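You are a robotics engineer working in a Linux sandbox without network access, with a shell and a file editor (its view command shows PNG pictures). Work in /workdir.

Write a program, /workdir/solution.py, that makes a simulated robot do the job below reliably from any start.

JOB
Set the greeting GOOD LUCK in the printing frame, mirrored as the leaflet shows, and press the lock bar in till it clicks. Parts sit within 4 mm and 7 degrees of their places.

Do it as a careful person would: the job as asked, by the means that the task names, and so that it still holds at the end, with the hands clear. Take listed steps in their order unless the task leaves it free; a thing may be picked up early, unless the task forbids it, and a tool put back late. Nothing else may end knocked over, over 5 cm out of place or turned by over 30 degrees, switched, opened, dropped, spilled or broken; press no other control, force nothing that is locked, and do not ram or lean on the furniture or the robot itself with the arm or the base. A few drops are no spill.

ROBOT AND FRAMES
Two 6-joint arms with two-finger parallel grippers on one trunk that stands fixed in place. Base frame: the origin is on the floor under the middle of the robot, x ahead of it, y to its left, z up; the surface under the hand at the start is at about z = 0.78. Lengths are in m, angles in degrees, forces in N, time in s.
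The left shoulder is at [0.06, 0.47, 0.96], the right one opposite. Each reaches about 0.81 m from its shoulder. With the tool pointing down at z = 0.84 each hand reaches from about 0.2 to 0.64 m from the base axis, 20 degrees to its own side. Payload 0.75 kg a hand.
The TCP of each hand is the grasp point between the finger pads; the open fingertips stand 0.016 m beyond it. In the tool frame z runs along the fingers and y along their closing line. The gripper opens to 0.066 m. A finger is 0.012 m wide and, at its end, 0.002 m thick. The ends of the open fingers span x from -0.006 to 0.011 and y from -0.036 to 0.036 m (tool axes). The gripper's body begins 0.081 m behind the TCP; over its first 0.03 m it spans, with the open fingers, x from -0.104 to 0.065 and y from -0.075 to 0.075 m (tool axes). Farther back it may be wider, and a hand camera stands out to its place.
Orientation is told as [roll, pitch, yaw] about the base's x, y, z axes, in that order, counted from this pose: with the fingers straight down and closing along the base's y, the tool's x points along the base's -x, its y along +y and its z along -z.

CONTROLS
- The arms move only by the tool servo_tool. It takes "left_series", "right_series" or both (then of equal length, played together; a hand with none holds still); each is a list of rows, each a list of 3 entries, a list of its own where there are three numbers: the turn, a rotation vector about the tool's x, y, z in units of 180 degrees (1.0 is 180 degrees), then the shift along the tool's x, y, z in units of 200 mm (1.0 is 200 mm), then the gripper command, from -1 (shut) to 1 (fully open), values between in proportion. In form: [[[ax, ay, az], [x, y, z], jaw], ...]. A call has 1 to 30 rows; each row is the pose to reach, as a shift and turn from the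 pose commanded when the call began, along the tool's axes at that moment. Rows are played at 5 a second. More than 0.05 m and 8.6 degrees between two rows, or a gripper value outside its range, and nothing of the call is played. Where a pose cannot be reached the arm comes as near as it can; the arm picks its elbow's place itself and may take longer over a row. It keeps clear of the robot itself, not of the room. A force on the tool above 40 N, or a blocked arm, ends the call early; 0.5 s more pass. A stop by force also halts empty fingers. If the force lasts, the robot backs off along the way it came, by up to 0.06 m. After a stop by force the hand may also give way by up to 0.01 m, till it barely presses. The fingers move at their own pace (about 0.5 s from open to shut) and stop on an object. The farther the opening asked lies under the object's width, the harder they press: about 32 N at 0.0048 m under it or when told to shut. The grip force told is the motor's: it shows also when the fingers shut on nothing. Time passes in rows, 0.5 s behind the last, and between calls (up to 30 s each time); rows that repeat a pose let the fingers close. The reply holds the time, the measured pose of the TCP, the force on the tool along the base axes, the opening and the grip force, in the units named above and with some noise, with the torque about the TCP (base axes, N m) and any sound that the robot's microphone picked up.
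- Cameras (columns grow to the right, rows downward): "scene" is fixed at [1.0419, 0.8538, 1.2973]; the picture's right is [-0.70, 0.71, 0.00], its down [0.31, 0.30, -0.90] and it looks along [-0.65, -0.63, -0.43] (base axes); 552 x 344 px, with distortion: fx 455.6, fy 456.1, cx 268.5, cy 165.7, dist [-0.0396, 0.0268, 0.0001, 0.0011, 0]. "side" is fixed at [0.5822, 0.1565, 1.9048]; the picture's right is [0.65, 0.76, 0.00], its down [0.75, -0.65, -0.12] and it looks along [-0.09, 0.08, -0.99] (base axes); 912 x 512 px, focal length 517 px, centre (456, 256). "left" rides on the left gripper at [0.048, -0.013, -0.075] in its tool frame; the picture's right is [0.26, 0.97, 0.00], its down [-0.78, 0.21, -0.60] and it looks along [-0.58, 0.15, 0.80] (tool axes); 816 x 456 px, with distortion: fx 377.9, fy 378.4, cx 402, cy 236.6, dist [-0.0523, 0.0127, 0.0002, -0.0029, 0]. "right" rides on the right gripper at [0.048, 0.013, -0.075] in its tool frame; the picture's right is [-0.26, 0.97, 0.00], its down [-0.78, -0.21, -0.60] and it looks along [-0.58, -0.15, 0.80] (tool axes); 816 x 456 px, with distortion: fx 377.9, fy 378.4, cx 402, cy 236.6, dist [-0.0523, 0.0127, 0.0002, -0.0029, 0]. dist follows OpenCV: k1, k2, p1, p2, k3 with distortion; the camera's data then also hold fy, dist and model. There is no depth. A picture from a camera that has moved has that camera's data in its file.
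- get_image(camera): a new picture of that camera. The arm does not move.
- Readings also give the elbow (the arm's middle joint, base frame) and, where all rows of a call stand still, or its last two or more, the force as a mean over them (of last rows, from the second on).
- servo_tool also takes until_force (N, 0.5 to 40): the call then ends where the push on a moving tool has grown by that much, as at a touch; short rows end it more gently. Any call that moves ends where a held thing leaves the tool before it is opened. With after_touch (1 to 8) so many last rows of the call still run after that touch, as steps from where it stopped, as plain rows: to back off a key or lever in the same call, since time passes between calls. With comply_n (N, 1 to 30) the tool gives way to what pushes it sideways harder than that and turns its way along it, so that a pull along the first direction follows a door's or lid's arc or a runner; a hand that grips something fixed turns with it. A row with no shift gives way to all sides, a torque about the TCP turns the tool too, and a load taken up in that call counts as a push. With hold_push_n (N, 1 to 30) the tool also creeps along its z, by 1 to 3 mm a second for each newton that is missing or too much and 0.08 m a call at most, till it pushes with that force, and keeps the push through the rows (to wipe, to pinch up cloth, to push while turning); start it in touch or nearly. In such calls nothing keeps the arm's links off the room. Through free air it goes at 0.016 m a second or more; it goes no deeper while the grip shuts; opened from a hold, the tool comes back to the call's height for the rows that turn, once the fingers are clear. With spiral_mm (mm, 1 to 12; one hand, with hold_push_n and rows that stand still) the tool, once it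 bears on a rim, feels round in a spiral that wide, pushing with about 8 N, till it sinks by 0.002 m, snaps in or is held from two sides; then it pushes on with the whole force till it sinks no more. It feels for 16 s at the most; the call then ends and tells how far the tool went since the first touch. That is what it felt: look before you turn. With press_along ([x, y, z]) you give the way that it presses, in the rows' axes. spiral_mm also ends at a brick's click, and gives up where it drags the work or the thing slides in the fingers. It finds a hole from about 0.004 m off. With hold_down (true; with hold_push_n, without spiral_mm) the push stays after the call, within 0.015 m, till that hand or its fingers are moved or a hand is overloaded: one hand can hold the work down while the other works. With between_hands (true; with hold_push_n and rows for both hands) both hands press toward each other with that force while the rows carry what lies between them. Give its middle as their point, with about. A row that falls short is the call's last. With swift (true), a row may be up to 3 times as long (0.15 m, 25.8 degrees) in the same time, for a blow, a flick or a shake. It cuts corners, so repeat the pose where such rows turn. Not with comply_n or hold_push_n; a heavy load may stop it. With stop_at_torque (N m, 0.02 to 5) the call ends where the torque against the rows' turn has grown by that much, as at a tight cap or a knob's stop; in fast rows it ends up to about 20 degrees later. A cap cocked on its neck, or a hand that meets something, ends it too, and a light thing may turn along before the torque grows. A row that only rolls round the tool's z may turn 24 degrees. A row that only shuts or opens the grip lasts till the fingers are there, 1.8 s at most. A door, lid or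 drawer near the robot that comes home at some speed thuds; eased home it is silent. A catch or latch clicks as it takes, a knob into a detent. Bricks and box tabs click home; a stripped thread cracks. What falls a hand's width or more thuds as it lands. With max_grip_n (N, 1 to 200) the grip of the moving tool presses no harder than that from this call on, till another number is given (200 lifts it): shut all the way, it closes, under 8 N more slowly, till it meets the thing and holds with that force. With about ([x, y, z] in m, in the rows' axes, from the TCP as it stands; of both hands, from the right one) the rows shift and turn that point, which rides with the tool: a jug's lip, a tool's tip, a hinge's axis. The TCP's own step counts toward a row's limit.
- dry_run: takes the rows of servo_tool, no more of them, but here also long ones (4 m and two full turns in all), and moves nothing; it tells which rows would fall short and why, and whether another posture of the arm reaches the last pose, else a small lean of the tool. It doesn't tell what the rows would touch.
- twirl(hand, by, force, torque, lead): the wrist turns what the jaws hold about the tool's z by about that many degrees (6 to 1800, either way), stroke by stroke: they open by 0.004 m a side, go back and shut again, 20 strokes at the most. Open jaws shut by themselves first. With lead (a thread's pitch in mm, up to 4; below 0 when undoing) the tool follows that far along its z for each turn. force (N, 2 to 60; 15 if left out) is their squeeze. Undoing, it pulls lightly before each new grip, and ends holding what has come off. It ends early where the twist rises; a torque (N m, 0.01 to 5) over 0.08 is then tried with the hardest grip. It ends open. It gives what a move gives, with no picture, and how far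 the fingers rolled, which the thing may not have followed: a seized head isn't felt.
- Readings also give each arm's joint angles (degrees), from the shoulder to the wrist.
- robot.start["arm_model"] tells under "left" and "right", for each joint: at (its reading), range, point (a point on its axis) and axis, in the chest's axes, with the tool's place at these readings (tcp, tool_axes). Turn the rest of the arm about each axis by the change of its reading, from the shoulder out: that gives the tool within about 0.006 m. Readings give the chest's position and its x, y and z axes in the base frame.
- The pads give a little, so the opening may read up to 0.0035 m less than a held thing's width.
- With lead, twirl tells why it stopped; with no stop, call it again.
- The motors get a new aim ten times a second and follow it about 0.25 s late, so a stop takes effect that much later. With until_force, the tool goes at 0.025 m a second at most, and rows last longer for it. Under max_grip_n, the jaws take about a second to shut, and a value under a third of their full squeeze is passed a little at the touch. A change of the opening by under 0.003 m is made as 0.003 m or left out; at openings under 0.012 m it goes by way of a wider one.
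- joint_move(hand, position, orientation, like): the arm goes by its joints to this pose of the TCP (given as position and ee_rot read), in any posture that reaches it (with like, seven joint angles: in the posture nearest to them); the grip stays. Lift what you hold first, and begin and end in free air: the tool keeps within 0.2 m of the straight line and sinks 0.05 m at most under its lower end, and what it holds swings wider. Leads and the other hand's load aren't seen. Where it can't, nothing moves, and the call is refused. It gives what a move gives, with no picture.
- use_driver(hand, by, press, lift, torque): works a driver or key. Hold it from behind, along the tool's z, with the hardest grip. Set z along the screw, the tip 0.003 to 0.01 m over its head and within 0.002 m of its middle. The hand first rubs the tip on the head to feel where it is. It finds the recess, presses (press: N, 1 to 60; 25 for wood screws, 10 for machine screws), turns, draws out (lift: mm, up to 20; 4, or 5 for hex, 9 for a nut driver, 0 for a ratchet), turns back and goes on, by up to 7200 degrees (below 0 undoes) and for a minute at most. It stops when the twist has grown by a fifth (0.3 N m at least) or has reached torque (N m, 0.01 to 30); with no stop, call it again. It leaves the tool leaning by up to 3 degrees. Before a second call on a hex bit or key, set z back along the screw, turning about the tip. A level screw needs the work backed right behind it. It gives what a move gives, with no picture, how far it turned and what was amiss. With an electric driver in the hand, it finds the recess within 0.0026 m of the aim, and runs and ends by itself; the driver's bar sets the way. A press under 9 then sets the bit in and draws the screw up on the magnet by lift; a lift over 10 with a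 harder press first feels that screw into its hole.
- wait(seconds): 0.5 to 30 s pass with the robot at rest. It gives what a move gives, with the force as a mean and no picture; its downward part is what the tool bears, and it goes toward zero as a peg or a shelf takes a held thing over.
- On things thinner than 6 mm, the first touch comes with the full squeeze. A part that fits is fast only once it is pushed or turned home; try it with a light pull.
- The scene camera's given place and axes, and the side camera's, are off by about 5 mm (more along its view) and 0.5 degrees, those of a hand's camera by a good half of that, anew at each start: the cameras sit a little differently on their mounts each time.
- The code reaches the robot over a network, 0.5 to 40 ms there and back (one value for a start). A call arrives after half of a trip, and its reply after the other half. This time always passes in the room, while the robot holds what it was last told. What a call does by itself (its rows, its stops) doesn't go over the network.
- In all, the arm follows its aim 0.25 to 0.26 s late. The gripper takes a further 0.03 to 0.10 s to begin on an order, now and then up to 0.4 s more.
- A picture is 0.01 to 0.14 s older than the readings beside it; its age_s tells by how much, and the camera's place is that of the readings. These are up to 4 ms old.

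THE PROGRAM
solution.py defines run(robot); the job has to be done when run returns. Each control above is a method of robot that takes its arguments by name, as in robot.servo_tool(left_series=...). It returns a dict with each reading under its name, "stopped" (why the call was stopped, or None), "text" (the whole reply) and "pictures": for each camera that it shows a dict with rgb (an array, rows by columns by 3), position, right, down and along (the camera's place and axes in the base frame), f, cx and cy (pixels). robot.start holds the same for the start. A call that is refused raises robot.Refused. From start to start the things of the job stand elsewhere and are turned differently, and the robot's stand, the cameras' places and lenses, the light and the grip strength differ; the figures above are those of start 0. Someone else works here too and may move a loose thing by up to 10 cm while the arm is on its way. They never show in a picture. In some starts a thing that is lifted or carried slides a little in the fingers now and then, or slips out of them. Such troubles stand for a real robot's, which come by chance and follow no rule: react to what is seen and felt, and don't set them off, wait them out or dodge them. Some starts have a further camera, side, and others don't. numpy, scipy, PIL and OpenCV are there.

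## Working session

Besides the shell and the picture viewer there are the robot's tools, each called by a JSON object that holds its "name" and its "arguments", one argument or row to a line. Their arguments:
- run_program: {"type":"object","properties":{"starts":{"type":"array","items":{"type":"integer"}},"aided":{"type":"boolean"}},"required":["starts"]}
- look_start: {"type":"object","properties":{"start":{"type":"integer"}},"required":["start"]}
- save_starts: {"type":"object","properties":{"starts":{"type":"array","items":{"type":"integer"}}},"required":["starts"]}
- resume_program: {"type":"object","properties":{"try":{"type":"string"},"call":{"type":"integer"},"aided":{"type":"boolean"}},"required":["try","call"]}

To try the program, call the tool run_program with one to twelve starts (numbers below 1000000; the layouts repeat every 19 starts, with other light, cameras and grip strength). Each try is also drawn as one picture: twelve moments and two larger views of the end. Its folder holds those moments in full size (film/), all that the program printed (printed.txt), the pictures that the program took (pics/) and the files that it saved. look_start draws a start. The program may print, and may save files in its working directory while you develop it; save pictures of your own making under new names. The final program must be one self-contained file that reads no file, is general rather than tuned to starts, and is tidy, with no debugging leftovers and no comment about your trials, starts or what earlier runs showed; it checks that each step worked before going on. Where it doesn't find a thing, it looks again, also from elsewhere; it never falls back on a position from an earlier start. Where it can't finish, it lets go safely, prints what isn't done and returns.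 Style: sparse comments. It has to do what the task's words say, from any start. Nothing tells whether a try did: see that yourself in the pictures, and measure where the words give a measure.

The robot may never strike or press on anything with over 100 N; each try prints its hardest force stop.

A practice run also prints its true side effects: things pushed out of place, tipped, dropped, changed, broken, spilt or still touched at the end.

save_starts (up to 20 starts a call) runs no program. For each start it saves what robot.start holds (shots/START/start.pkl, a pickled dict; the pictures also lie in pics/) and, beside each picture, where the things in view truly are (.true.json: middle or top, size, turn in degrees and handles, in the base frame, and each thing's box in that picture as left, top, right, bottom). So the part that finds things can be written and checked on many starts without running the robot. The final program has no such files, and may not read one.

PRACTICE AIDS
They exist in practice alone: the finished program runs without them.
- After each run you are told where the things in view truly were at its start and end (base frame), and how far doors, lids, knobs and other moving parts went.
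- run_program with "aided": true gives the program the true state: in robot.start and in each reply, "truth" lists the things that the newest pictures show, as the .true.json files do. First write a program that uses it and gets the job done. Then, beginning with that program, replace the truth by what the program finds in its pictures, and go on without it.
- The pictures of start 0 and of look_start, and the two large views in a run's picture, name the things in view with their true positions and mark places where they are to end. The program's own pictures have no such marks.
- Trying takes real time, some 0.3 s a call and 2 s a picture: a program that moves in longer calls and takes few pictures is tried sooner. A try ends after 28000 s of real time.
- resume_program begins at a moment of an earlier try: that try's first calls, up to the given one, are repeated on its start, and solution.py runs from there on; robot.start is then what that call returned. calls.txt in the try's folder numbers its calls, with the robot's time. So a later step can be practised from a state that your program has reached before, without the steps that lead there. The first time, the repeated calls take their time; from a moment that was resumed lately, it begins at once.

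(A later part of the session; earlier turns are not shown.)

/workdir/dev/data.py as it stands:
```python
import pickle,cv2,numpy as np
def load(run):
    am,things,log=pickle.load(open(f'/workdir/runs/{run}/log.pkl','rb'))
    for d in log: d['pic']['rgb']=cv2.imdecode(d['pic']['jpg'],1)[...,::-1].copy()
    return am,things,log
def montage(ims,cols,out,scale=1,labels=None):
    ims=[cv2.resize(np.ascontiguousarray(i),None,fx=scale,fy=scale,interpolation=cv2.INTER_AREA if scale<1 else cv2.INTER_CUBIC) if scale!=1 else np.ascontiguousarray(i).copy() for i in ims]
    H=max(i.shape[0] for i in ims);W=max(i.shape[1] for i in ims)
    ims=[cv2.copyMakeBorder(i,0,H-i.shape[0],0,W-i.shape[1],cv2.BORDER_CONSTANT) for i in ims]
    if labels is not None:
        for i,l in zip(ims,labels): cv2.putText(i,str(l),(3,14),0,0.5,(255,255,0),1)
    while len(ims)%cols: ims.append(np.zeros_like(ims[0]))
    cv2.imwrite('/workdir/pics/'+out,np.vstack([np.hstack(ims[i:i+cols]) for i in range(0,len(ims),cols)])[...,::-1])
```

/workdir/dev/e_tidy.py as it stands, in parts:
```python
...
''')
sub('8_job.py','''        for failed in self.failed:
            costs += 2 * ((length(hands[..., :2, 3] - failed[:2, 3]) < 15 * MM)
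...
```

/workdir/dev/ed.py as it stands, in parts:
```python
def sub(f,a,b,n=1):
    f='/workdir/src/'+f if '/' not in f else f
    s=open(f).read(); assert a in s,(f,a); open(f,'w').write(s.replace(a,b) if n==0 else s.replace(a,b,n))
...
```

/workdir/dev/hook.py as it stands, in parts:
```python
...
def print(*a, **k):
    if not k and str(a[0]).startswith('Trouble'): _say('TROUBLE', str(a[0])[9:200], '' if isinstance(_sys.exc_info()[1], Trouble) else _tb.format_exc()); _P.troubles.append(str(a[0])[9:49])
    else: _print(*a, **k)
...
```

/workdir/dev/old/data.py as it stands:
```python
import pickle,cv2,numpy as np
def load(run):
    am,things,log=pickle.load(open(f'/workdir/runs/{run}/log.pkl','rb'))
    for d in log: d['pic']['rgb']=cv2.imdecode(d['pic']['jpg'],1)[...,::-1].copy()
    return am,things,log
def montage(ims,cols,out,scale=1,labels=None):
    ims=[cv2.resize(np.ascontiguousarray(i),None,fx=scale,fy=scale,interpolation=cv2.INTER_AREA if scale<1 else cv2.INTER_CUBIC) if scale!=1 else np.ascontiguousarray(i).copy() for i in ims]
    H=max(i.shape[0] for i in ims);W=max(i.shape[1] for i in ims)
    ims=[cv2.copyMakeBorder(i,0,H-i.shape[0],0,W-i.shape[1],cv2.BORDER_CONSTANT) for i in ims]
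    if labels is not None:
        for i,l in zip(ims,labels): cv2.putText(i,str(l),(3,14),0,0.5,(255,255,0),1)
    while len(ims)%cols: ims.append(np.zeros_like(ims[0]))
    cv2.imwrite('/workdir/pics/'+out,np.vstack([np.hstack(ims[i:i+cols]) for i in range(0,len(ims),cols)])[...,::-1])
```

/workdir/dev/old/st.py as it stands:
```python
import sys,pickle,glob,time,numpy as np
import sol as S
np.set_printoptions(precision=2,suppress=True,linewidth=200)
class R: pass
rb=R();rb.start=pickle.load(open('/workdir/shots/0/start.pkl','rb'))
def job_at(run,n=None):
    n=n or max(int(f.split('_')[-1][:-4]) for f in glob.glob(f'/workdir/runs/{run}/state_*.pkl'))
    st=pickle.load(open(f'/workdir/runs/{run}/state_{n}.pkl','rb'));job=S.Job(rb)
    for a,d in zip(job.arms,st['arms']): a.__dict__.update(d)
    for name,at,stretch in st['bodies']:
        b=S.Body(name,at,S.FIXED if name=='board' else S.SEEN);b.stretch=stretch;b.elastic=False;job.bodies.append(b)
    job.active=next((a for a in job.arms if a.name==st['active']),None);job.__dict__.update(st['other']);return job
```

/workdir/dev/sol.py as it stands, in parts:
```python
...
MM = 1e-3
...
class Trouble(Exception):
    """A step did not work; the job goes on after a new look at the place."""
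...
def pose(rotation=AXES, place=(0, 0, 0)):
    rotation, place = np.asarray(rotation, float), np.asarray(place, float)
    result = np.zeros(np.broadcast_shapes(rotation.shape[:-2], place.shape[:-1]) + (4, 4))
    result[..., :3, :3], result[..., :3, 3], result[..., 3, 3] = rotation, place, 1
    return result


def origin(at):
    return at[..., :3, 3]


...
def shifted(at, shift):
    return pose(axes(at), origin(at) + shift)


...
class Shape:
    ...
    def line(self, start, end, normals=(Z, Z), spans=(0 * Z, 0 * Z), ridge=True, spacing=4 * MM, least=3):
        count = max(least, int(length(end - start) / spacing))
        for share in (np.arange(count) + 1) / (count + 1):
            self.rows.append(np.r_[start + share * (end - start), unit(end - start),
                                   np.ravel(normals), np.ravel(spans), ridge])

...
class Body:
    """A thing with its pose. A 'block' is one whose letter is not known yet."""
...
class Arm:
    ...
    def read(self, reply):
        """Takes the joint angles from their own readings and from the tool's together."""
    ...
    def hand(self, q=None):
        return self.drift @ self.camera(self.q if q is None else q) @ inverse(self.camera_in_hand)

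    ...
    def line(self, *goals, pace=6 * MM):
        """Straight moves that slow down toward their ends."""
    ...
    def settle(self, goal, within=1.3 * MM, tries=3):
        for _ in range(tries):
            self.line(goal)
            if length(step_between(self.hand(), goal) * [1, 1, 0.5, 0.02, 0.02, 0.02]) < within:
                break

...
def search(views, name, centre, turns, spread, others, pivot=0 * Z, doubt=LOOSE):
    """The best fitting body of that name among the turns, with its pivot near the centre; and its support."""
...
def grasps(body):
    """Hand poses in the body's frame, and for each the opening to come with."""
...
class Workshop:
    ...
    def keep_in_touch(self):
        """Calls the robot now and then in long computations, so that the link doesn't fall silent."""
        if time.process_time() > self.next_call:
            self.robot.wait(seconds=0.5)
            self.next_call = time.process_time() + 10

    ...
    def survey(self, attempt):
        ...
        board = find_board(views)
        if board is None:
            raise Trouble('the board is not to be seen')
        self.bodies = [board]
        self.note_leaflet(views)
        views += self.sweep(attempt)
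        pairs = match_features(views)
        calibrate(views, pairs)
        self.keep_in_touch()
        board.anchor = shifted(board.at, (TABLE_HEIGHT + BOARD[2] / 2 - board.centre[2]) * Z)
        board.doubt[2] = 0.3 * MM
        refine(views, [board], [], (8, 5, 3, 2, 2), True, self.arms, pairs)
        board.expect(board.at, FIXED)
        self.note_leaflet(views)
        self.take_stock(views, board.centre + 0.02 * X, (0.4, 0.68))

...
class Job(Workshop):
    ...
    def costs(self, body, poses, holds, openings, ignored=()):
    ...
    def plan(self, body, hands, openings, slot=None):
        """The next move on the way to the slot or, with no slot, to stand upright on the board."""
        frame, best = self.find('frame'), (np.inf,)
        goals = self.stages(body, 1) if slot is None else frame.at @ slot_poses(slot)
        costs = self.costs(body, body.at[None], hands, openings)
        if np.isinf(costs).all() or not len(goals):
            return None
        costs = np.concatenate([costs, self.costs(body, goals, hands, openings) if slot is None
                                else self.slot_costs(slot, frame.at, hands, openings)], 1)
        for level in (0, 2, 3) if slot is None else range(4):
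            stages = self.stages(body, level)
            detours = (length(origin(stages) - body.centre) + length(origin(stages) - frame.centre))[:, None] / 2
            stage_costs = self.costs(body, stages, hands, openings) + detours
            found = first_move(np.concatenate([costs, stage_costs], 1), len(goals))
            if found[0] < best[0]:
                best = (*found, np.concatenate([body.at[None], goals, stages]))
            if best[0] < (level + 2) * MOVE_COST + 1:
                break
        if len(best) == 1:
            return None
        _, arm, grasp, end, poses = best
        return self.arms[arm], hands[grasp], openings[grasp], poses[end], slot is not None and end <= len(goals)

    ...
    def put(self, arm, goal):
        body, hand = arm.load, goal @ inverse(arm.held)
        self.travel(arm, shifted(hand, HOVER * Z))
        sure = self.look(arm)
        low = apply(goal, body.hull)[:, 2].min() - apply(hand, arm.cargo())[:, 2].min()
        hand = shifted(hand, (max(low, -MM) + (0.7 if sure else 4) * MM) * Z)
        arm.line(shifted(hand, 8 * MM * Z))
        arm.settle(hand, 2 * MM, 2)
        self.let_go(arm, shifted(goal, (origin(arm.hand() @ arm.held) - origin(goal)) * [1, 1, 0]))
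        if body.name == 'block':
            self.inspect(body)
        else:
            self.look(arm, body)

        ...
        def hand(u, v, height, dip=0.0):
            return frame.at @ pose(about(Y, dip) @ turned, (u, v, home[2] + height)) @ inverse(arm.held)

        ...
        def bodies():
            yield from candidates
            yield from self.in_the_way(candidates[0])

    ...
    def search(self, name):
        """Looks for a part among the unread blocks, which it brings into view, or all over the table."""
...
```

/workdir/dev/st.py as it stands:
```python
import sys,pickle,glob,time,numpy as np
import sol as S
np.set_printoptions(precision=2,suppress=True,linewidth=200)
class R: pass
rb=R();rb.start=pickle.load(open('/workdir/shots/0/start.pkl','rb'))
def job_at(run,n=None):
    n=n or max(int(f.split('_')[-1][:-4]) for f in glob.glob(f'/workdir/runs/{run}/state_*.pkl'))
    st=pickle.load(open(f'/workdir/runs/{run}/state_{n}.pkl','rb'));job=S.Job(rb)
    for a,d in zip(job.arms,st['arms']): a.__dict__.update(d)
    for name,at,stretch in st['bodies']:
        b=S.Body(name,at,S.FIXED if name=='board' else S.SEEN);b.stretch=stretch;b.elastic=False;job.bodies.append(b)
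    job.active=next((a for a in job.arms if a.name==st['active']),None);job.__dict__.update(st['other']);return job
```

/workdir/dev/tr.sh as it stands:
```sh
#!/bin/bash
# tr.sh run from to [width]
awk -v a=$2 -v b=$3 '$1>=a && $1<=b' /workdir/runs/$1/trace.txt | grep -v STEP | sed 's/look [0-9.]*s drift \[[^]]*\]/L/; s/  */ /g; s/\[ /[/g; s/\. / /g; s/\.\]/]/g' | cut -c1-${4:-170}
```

```bash
cd /workdir/dev; export OMP_NUM_THREADS=1; for s in 112 116 117 120; do echo == $s; grep -B4 -A3 TROUBLE ../runs/022_start$s/trace.txt | grep -v STEP | sed 's/look [0-9.]*s drift \[[^]]*\]/L/; s/  */ /g; s/\[ /[/g; s/\. / /g; s/\.\]/]/g' | cut -c1-260; done
```

```text
== 112
 153 387 grip 33.9 -> 34.5 F 0
 154 389 line 32 [0.7 -0.3 0.4 -0.1 -0.1 0 ] F [0 -0 -4]
 155 390 grip 66.0 -> 66.1 F 0
 156 390 L | O [-0.8 2.5 0 0 0 0.6] s0.58/61
 156 390 TROUBLE the O was misread 
 156 390 RECOVER [[313.5 -103.2 799.4]]
 157 392 line 28 [0.2 -0.4 1 -0.2 -0.1 -0 ] F [0 -1 -4]
 174 453 stock 15s 5 @314,-103,120 board(393,-63,4 T0) frame(429,-62,14 T0) spacer(320,-3,17 T0) lock(396,-186,17 T90) Q(329,88,19 T0) T(394,90,19 T0) U(365,26,19 T0) D(425,51,19 T0) C(488,95,19 T0) L(471,139,20 T0) P(467,-275,19 T0) K(510,45,16 T26) G(460,-96
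== 116
 286 619 L | U [-0.2 1.1 -0 -0.1 0 0.1] s0.96/89
 286 619 plan 0.0s U right axis 1 lean 15 -> 15 [364.3 46.6 799.4] -> [461.7 -27.3 804.4] SLOT
 289 629 L | U [0 0 0 0 -0 0] s0.01/68
 289 629 TROUBLE the U is not where it was 
 289 629 RECOVER [[364.3 46.6 799.5]]
 290 632 line 34 [0.5 0.9 1.4 0.1 -0.1 -0.2] F [0 0 -3]
 305 682 stock 16s 5 @364,47,120 board(444,36,4 T0) frame(451,-42,14 T0) lock(436,-183,18 T90) K(376,-14,20 T0) T(449,190,19 T0) Q(385,190,19 T0) P(512,-177,20 T0) C(567,253,16 T23) G(420,-8,25 T0) O(421,-31,25 T0) O(421,-54,25 T0) D(421,-77,25 T0) spacer(442,
== 117
 275 628 grip 31.6 -> 32.2 F 0
 276 630 line 32 [-0.2 0.4 -1.1 -0.1 -0.1 0.2] F [0 -0 -4]
 277 631 grip 66.0 -> 66.0 F 0
 278 631 L | U [-0 0 0 -0 -0 -0] s0.10/20
 278 631 TROUBLE the U is not where it was 
 278 631 RECOVER [[371.6 70.2 800.9]]
 279 633 line 34 [0.1 0.1 0.8 -0.3 -0.1 -0 ] F [1 -2 -4]
 291 662 stock 13s 5 @372,70,120 board(451,30,4 T0) frame(464,66,14 T0) lock(429,-195,18 T90) K(382,-146,20 T0) T(459,184,19 T0) Q(394,185,19 T0) C(492,245,19 T0) P(514,-185,20 T0) G(500,37,25 T0) O(496,59,25 T0) O(492,82,25 T0) D(488,105,25 T0) spacer(474,68,
== 120
 134 357 line 24 [1.3 5.7 15.6 1.4 -0.1 -0.6] F [-6 -9 15]
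 135 359 line 24 [2 7.2 23.2 2.2 0.1 -0.7] F [-7 -11 21]
 136 361 line 24 [2 7.5 23.2 2.4 -0 -0.9] F [-2 -4 22]
 136 363 TEXT right hand out of reach, approached as far as the arm can: row 1 (row 1: the arm can't take that pose from this posture; short by 0.0 m and 3.0 degrees)
 137 363 TROUBLE the right arm was stopped: out of reach 
 137 363 RECOVER []
 138 364 grip 36.3 -> 36.4 F 0
 139 366 line 42 [0.6 -9.3 -28.2 0.4 -0.3 -0.3] F [5 6 -4]
 140 366 plan 0.1s G left axis 1 lean 8 -> 7 [314 23.5 799.3] -> [441.4 49.7 804 ] SLOT
 143 378 L | G [0 -0 0 0 0 -0] s0.27/79
 143 378 TROUBLE the G is not where it was 
 143 378 RECOVER [[314 23.5 799.3]]
 144 381 line 37 [-1.7 -1.1 1.1 -0.1 -0 -0.4] F [0 -0 -3]
 158 420 stock 13s 5 @314,23,120 board(392,55,4 T0) frame(409,17,14 T0) spacer(327,136,17 T0) lock(309,-202,17 T79) T(399,208,20 T0) K(467,-106,19 T0) D(465,120,20 T0) O(407,268,20 T0) Q(335,209,20 T0) U(418,147,20 T0) C(358,288,20 T0) P(458,-159,19 T0) L(296,
```

```bash
cd /workdir/dev; export OMP_NUM_THREADS=1; ./tr.sh 022_start120 82 137 200 | grep -v stock; echo; ./tr.sh 022_start117 255 278 200 | grep -v stock; grep -E '^ +(158|291) .*stock' ../runs/022_start1{20,17}/trace.txt | grep -oE ' [GU]\([^)]*\)'
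```

```text
 82 247 plan 0.8s block right axis 1 lean 34 -> 53 [467.6 -223.5 791 ] -> [340.2 -104.5 799.3] stage
 84 254 L | block [-0.3 -3.4 0.5 1.5 -0.9 0.9] s0.64/42
 85 256 line 14 [-2.3 -0.9 -3 -0.3 0.3 0 ] F [4 1 1]
 86 257 line 4 [-1.7 -2.1 -0.4 0 0.2 0.2] F [1 -0 -4]
 87 258 line 3 [-1.4 -0.3 0.2 -0.1 0.1 0.2] F [-6 -3 2]
 88 260 line 18 [2.8 1.4 1.9 0.3 -0.6 0.1] F [-4 -1 2]
 89 261 line 4 [0.5 -0.5 -0.9 0 -0.1 -0.2] F [2 1 2]
 90 262 grip 0.0 -> 22.3 F 28
 91 264 line 32 [1.2 -0.3 -1.6 -0.2 -0 -0.1] F [3 1 -5]
 94 273 L | held [0 0.3 0.9 0 -1.5 0.1] s0.66/23
 95 275 line 22 [-0.3 0 1 0.2 -0.1 0.1] F [-4 -3 2]
 96 276 line 9 [-0.4 1 1.8 0.3 -0 -0.1] F [-5 -3 4]
 97 278 grip 31.8 -> 32.3 F 0
 98 279 line 32 [-1.6 0.6 -1.5 -0.1 0.3 0.3] F [4 2 -5]
 99 280 grip 66.0 -> 66.0 F 0
 110 303 plan 6.8s G right axis 0 lean 1 -> 1 [339.6 -102.5 801.8] -> [340.2 -104.5 801.5] stage
 112 319 L | fr [0.9 0.8 -0.2] | G [-0.5 0.1 0.4 1.5 -0.1 0.1] s0.85/39
 113 321 line 14 [0.9 -0.2 0.2 -0.1 -0.1 -0.1] F [-1 -0 2]
 114 323 line 18 [-0.3 0 0.4 0.1 0.1 0.1] F [1 1 3]
 115 324 grip 0.0 -> 21.5 F 29
 116 326 line 32 [-0.6 -1.1 -0.5 -0.1 -0 -0.1] F [-0 -0 -5]
 118 330 L | held [-0 0.2 0.5 0.2 1.7 -0 ] s0.96/25
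 119 332 line 22 [-0.1 0.3 -0.5 -0 -0 0.1] F [0 0 3]
 120 333 line 8 [0.2 -0.1 -0.2 0 -0.1 0.1] F [-1 2 4]
 121 334 grip 31.0 -> 31.3 F 0
 122 336 line 32 [1 -0.9 -1.1 -0.1 -0 0 ] F [1 1 -5]
 123 337 grip 66.0 -> 66.0 F 0
 124 337 L | G [0.2 0.3 0 0 0 0.3] s0.58/31
 124 337 plan 0.7s G right axis 0 lean 45 -> 45 [340.8 -104.3 801.5] -> [311.8 15.9 799.3] stage
 126 341 L | G [-0.8 -0.4 -0 -0 0 0 ] s0.90/31
 127 343 line 13 [0.7 0.4 0.6 0.1 -0.2 0.1] F [1 0 3]
 128 345 line 19 [0.2 -0.7 0.2 0.1 -0.2 0.2] F [0 0 2]
 129 346 grip 0.0 -> 21.5 F 28
 130 347 line 32 [0.2 -0.3 -0.8 0.2 0.1 0.2] F [-1 1 -5]
 133 355 L | fr [-0.1 -1 0 ] | held [0 -0.1 -0.2 -0.2 -0.5 0 ] s0.91/23
 134 357 line 24 [1.3 5.7 15.6 1.4 -0.1 -0.6] F [-6 -9 15]
 135 359 line 24 [2 7.2 23.2 2.2 0.1 -0.7] F [-7 -11 21]
 136 361 line 24 [2 7.5 23.2 2.4 -0 -0.9] F [-2 -4 22]
 136 363 TEXT right hand out of reach, approached as far as the arm can: row 1 (row 1: the arm can't take that pose from this posture; short by 0.0 m and 3.0 degrees)
 137 363 TROUBLE the right arm was stopped: out of reach 
 137 363 RECOVER []

 255 564 line 1 uv [1 0.3 3.1 0.3 -0.5 -0.4] F [-0 -0 -3]
 256 565 line 3 uv [-0.2 -0.5 0.5 0 -0.1 -0.4] F [-7 -6 1]
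 257 567 line 21 uv [-0.8 -1 0.4 -0 0 -0.2] F [2 0 3]
 258 567 L | held [0 -0 -0.1 -0.1 -0 -0 ] s0.91/58 | slot [-3.4 -4.6 7.4 -0.1 -0 -0.1]
 259 569 line 7 uv [-1.4 -1.5 -0.5 -0.1 -0 0.1] F [-11 -9 1]
 260 571 grip 28.7 -> 28.3 F 0
 261 573 line 32 uv [0.2 0.1 1.5 0.1 -0.1 -0.2] F [-0 0 -4]
 262 574 grip 66.0 -> 66.0 F 0
 263 574 L | L [-0.9 1.4 -0 -0 -0.1 -0 ] s1.00/64 | slot [-2.1 -0.9 0.1 0 -0.1 -0 ]
 263 574 plan 29.8s U left axis 2 lean 39 -> 37 [585.2 23.1 791.4] -> [371.7 71.8 800.9] stage
 265 606 L | fr [-2 0.7 -0 ] | U [0.3 -0.4 0.4 0.2 0.6 0.2] s1.00/20
 266 608 line 11 [1 0 1.5 -0.3 -0.3 0.1] F [-10 5 1]
 267 610 line 19 [0.6 -0.3 0.8 -0.3 -0.1 -0.1] F [-7 4 4]
 268 611 grip 0.0 -> 22.1 F 32
 269 612 line 32 [-0.1 0.4 -1.1 0.1 -0.1 -0.2] F [1 -1 -5]
 272 624 L | fr [1.5 -0.2 -0 ] | held [0 0 0 0 0 0] s0.49/13
 273 626 line 20 [-0.7 0.9 -0.2 -0.1 0.1 -0.1] F [0 -2 2]
 274 627 line 8 [-0.1 -1.6 1.5 -0.5 -0.1 -0.2] F [-1 2 2]
 275 628 grip 31.6 -> 32.2 F 0
 276 630 line 32 [-0.2 0.4 -1.1 -0.1 -0.1 0.2] F [0 -0 -4]
 277 631 grip 66.0 -> 66.0 F 0
 278 631 L | U [-0 0 0 -0 -0 -0] s0.10/20
 278 631 TROUBLE the U is not where it was 
 278 631 RECOVER [[371.6 70.2 800.9]]
 U(418,147,20 T0)
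 G(314,24,43 T0)
 G(500,37,25 T0)
```

```bash
cd /workdir/dev; export OMP_NUM_THREADS=1; python3 lk.py 022_start120 133 143; grep -E '^ +(110|158) .*stock' ../runs/022_start120/trace.txt; cp ../pics/m.png ../pics/m1.png; python3 lk.py 022_start117 272 278; python3 -c "
import cv2,numpy as np
a=cv2.imread('../pics/m1.png');b=cv2.imread('../pics/m.png');cv2.imwrite('../pics/m.png',np.vstack([a,b]))"
```

```text
 110   303 stock 4s 5 @340,-103,40 board(392,55,4 T0) frame(409,17,14 T0) spacer(327,135,18 T0) lock(309,-202,17 T81) T(399,208,20 T0) K(467,-106,19 T0) O(300,-40,19 T0) D(465,120,20 T0) O(407,268,20 T0) Q(335,209,20 T0) U(418,147,20 T0) C(358,288,20 T0) P(458,-158,19 T0) L(296,257,20 T0) G(340,-102,22 T90)
 158   420 stock 13s 5 @314,23,120 board(392,55,4 T0) frame(409,17,14 T0) spacer(327,136,17 T0) lock(309,-202,17 T79) T(399,208,20 T0) K(467,-106,19 T0) D(465,120,20 T0) O(407,268,20 T0) Q(335,209,20 T0) U(418,147,20 T0) C(358,288,20 T0) P(458,-159,19 T0) L(296,257,20 T0) G(314,24,43 T0)
```

View /workdir/pics/m.png

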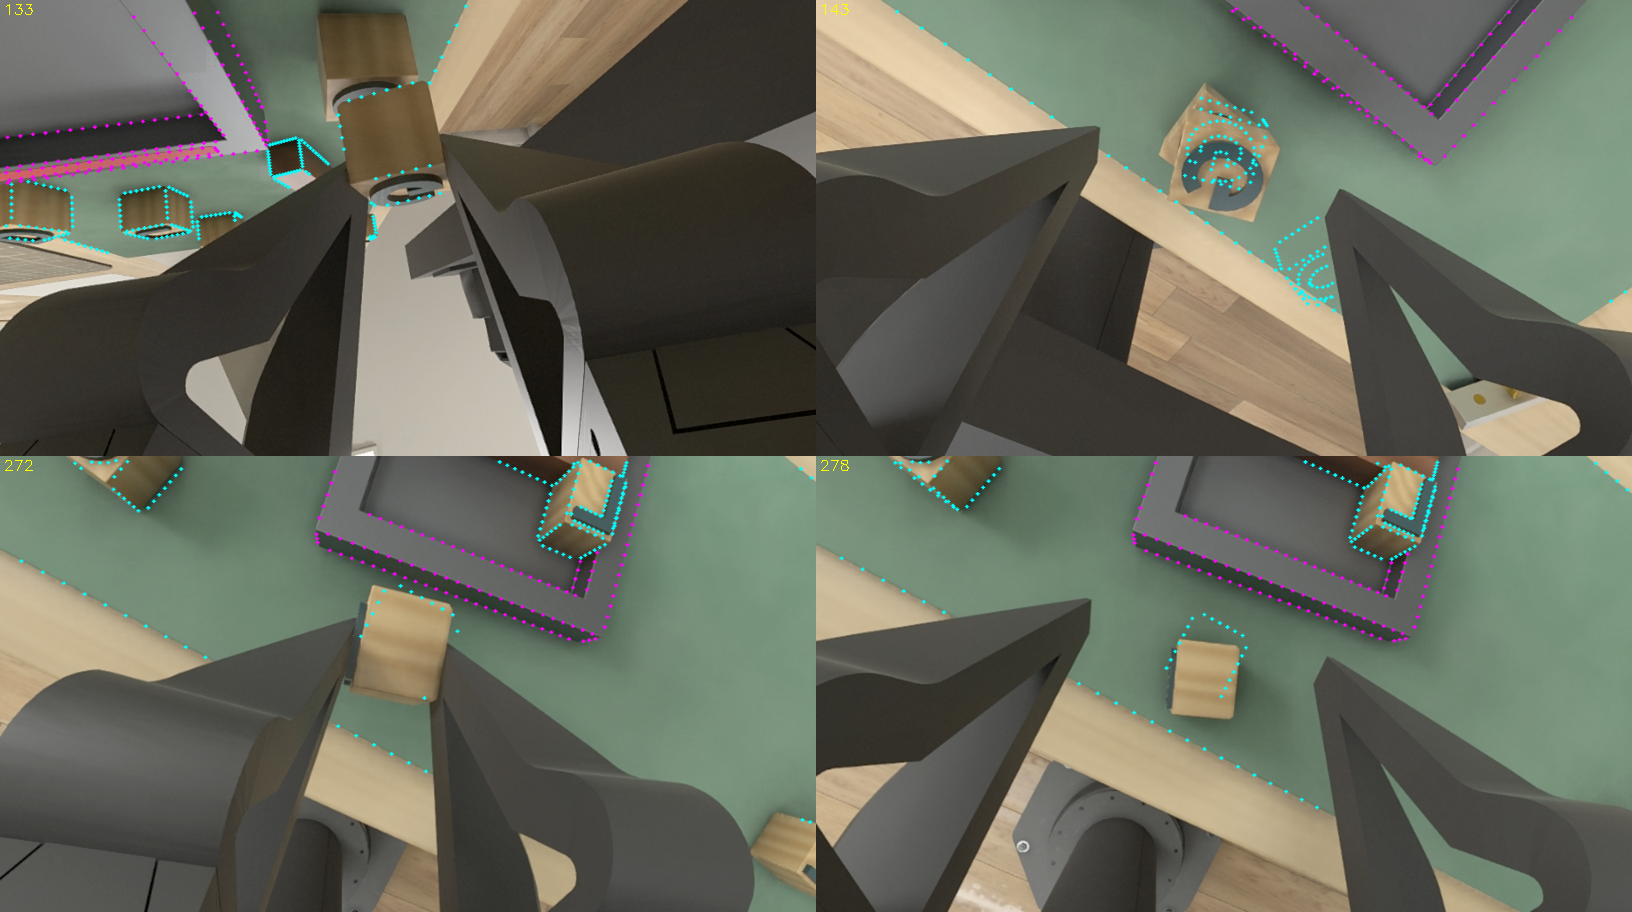

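```bash
cd /workdir/dev; export OMP_NUM_THREADS=1; python3 - <<'E'
import glob,re,numpy as np
out=[]
for f in sorted(glob.glob('../runs/0[12][0-9]_*/trace.txt')):
    if f[8:11]<'016': continue
    L=open(f).read().split('\n');stage=False
    for i,l in enumerate(L):
        if ' plan ' in l: stage=l.endswith('stage')
        if stage and '| held' in l and ' line ' in L[i+1]:
            e=np.array(re.search(r'\[([^]]*)\]',L[i+1])[1].split(),float);out.append((round(e[2],1),f[8:-10],l.split()[0]))
out.sort();print(len(out),out[:3],out[-8:])
E
```

```text
265 [(np.float64(-3.4), '022_start117', '411'), (np.float64(-3.0), '017_start48', '101'), (np.float64(-2.7), '019_start60', '370')] [(np.float64(1.7), '021_start101', '92'), (np.float64(1.7), '021_start105', '190'), (np.float64(1.8), '022_start118', '156'), (np.float64(1.9), '019_start62', '337'), (np.float64(2.1), '019_start62', '371'), (np.float64(2.1), '022_start116', '248'), (np.float64(2.3), '022_start116', '332'), (np.float64(15.6), '022_start120', '133')]
```

```bash
cd /workdir/dev; export OMP_NUM_THREADS=1; python3 - <<'E'
from ed import *
sub('8_job.py','''        arm.line(shifted(hand, 8 * MM * Z))
        arm.settle(hand, 2 * MM, 2)
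''','''        arm.line(shifted(hand, 8 * MM * Z))
        if arm.hand()[2, 3] > hand[2, 3] + 14 * MM:
            self.bodies.append(Body('block', pose(place=origin(goal))))
            raise Trouble(f'something stands where the {body.name} was to go', origin(goal))
        arm.settle(hand, 2 * MM, 2)
''')
sub('8_job.py','''            stages = self.stages(body, level)
''','''            self.keep_in_touch()
            stages = self.stages(body, level)
''')
E
cd ..; ./build.sh; cd dev; cat t36.py; cat > t49.py <<'E'
from st import *
from sol import *
for run,n in [('022_start114',174),('022_start114',297),('022_start114',137),('022_start120',67)]:
    states=sorted(int(f.split('_')[-1][:-4]) for f in glob.glob(f'/workdir/runs/{run}/state_*.pkl'))
    job=job_at(run,max(s for s in states if s<=n));job.keep_in_touch=lambda:0
    for b in job.bodies:
        if b.name=='block':
            t=time.time();r=job.plan(b,*grasps(b));up=(r[3][:3,:3]@b.at[2,:3])[2]
            print(run,n,r[0].name,'tumble %.0f'%np.degrees(np.arccos(np.clip(up,-1,1))),'lean %.0f -> %.0f' % tuple(np.degrees(np.arccos(-(p @ r[1])[2, 2] * .9999)) for p in (b.at, r[3])),b.centre*1e3,origin(r[3])*1e3,'%.1fs'%(time.time()-t))
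E
python3 t49.py
```

```text
2271 solution.py
# plan at every saved state with the old and the present hand model
from st import *
import os
class Done(Exception): pass
OLD=S.HAND_BALLS[~((np.abs(S.HAND_BALLS[:,0]+.096)<1e-6))];NEW=S.HAND_BALLS
def stop(*a,**k): raise Done('other')
def grasp(self,arm,body,hold,opening): raise Done('%s %s %.0f%s'%(body.name,arm.name[0],np.degrees(np.arccos(-(body.at@hold)[2,2]*.9999)),' MAKESHIFT'*self._ms))
S.Job.grasp=grasp;S.Workshop.scan=lambda *a,**k:None;S.Workshop.travel=stop;S.Workshop.sweep=stop
mg=S.makeshift_grasps
def ms(b): J._ms=True;return mg(b)
S.makeshift_grasps=ms
for run in sys.argv[1:]:
    tr=open(f'/workdir/runs/{run}/trace.txt').read().split('\n')
    import re
    ns=sorted({int(l.split()[0]) for l in tr if (m:=re.search(r'plan .* lean (\d+) -> (\d+)',l)) and max(int(m[1]),int(m[2]))>40})
    for n in ns:
        if not os.path.exists(f'/workdir/runs/{run}/state_{n}.pkl'): n=max(k for k in (int(f.split('_')[-1][:-4]) for f in glob.glob(f'/workdir/runs/{run}/state_*.pkl')) if k<n)
        out=[]
        for S.HAND_BALLS in (OLD,NEW):
            J=job_at(run,n);J._ms=False
            try: J.step();out.append('none')
            except (Done,S.Trouble) as e: out.append(str(e))
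        print(run[9:],n,out[0],'' if out[0]==out[1] else '=> '+out[1])
022_start114 174 right tumble 90 lean 45 -> 45 [262.59   5.6  799.51] [ 346.98 -164.65  799.46] 4.9sTraceback (most recent call last):
  File "/workdir/dev/t49.py", line 8, in <module>
    t=time.time();r=job.plan(b,*grasps(b));up=(r[3][:3,:3]@b.at[2,:3])[2]
                                               ~^^^
TypeError: 'NoneType' object is not subscriptable
```

```bash
cd /workdir/dev; export OMP_NUM_THREADS=1; cat > t49.py <<'E'
from st import *
from sol import *
for run,n in [('022_start114',n) for n in (130,162,245,284,324,362,1400,1408)]+[('022_start120',67)]:
    states=sorted(int(f.split('_')[-1][:-4]) for f in glob.glob(f'/workdir/runs/{run}/state_*.pkl'))
    job=job_at(run,max(s for s in states if s<=n));job.keep_in_touch=lambda:0
    for b in job.bodies:
        if b.name=='block':
            t=time.time();r=job.plan(b,*grasps(b))
            if r is None: print(run,n,'none',b.centre*1e3,b.half*2e3,b.at[2,:3],np.isfinite(job.costs(b,b.at[None],*grasps(b))).sum());continue
            up=(r[3][:3,:3]@b.at[2,:3])[2]
            print(run,n,r[0].name,'tumble %.0f'%np.degrees(np.arccos(np.clip(up,-1,1))),'lean %.0f -> %.0f' % tuple(np.degrees(np.arccos(-(p @ r[1])[2, 2] * .9999)) for p in (b.at, r[3])),b.centre*1e3,origin(r[3])*1e3,'%.1fs'%(time.time()-t))
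E
python3 t49.py
```

```text
022_start114 130 right tumble 89 lean 44 -> 45 [481.83  32.17 791.68] [ 347.88 -214.64  801.44] 5.0s
022_start114 162 right tumble 90 lean 45 -> 45 [262.59   5.6  799.51] [ 346.98 -164.65  799.46] 4.8s
022_start114 245 left tumble 90 lean 45 -> 45 [255.83 223.1  801.63] [410.61 186.57 799.64] 5.0s
022_start114 245 none [534.12 -87.89 789.92] [23.06 21.99 24.02] [-0.48 -0.42  0.77] 0
022_start114 245 right tumble 90 lean 48 -> 45 [504.48  58.59 796.48] [ 347.88 -214.64  800.32] 4.6s
022_start114 284 none [534.12 -87.89 789.92] [23.06 21.99 24.02] [-0.48 -0.42  0.77] 0
022_start114 284 right tumble 90 lean 48 -> 45 [504.48  58.59 796.48] [ 347.88 -214.64  800.32] 4.4s
022_start114 284 left tumble 90 lean 45 -> 45 [409.59 186.42 799.91] [259.91 223.84 801.65] 4.7s
022_start114 324 none [534.12 -87.89 789.92] [23.06 21.99 24.02] [-0.48 -0.42  0.77] 0
022_start114 324 right tumble 90 lean 48 -> 45 [504.48  58.59 796.48] [ 347.88 -214.64  800.32] 4.6s
022_start114 324 left tumble 90 lean 45 -> 45 [411.23 187.37 799.87] [259.91 223.84 801.64] 4.6s
022_start114 362 none [534.12 -87.89 789.92] [23.06 21.99 24.02] [-0.48 -0.42  0.77] 0
022_start114 362 right tumble 90 lean 48 -> 45 [504.48  58.59 796.48] [ 347.88 -214.64  800.32] 4.3s
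022_start114 362 left tumble 90 lean 45 -> 45 [409.75 185.02 800.31] [259.91 223.84 801.59] 4.6s
022_start114 1400 none [534.12 -87.89 789.92] [23.06 21.99 24.02] [-0.48 -0.42  0.77] 0
022_start114 1400 right tumble 90 lean 48 -> 45 [504.48  58.59 796.48] [ 347.88 -214.64  800.32] 4.3s
022_start114 1400 left tumble 90 lean 45 -> 45 [413.96 181.23 800.54] [259.91 223.84 801.58] 4.5s
022_start114 1408 none [534.12 -87.89 789.92] [23.06 21.99 24.02] [-0.48 -0.42  0.77] 0
022_start114 1408 right tumble 90 lean 48 -> 45 [504.48  58.59 796.48] [ 347.88 -214.64  800.32] 4.0s
022_start114 1408 left tumble 90 lean 45 -> 45 [411.2  106.75 800.17] [259.91 223.84 801.68] 4.5sTraceback (most recent call last):
  File "/workdir/dev/t49.py", line 5, in <module>
    job=job_at(run,max(s for s in states if s<=n));job.keep_in_touch=lambda:0
                   ~~~^^^^^^^^^^^^^^^^^^^^^^^^^^^
ValueError: max() iterable argument is empty
```

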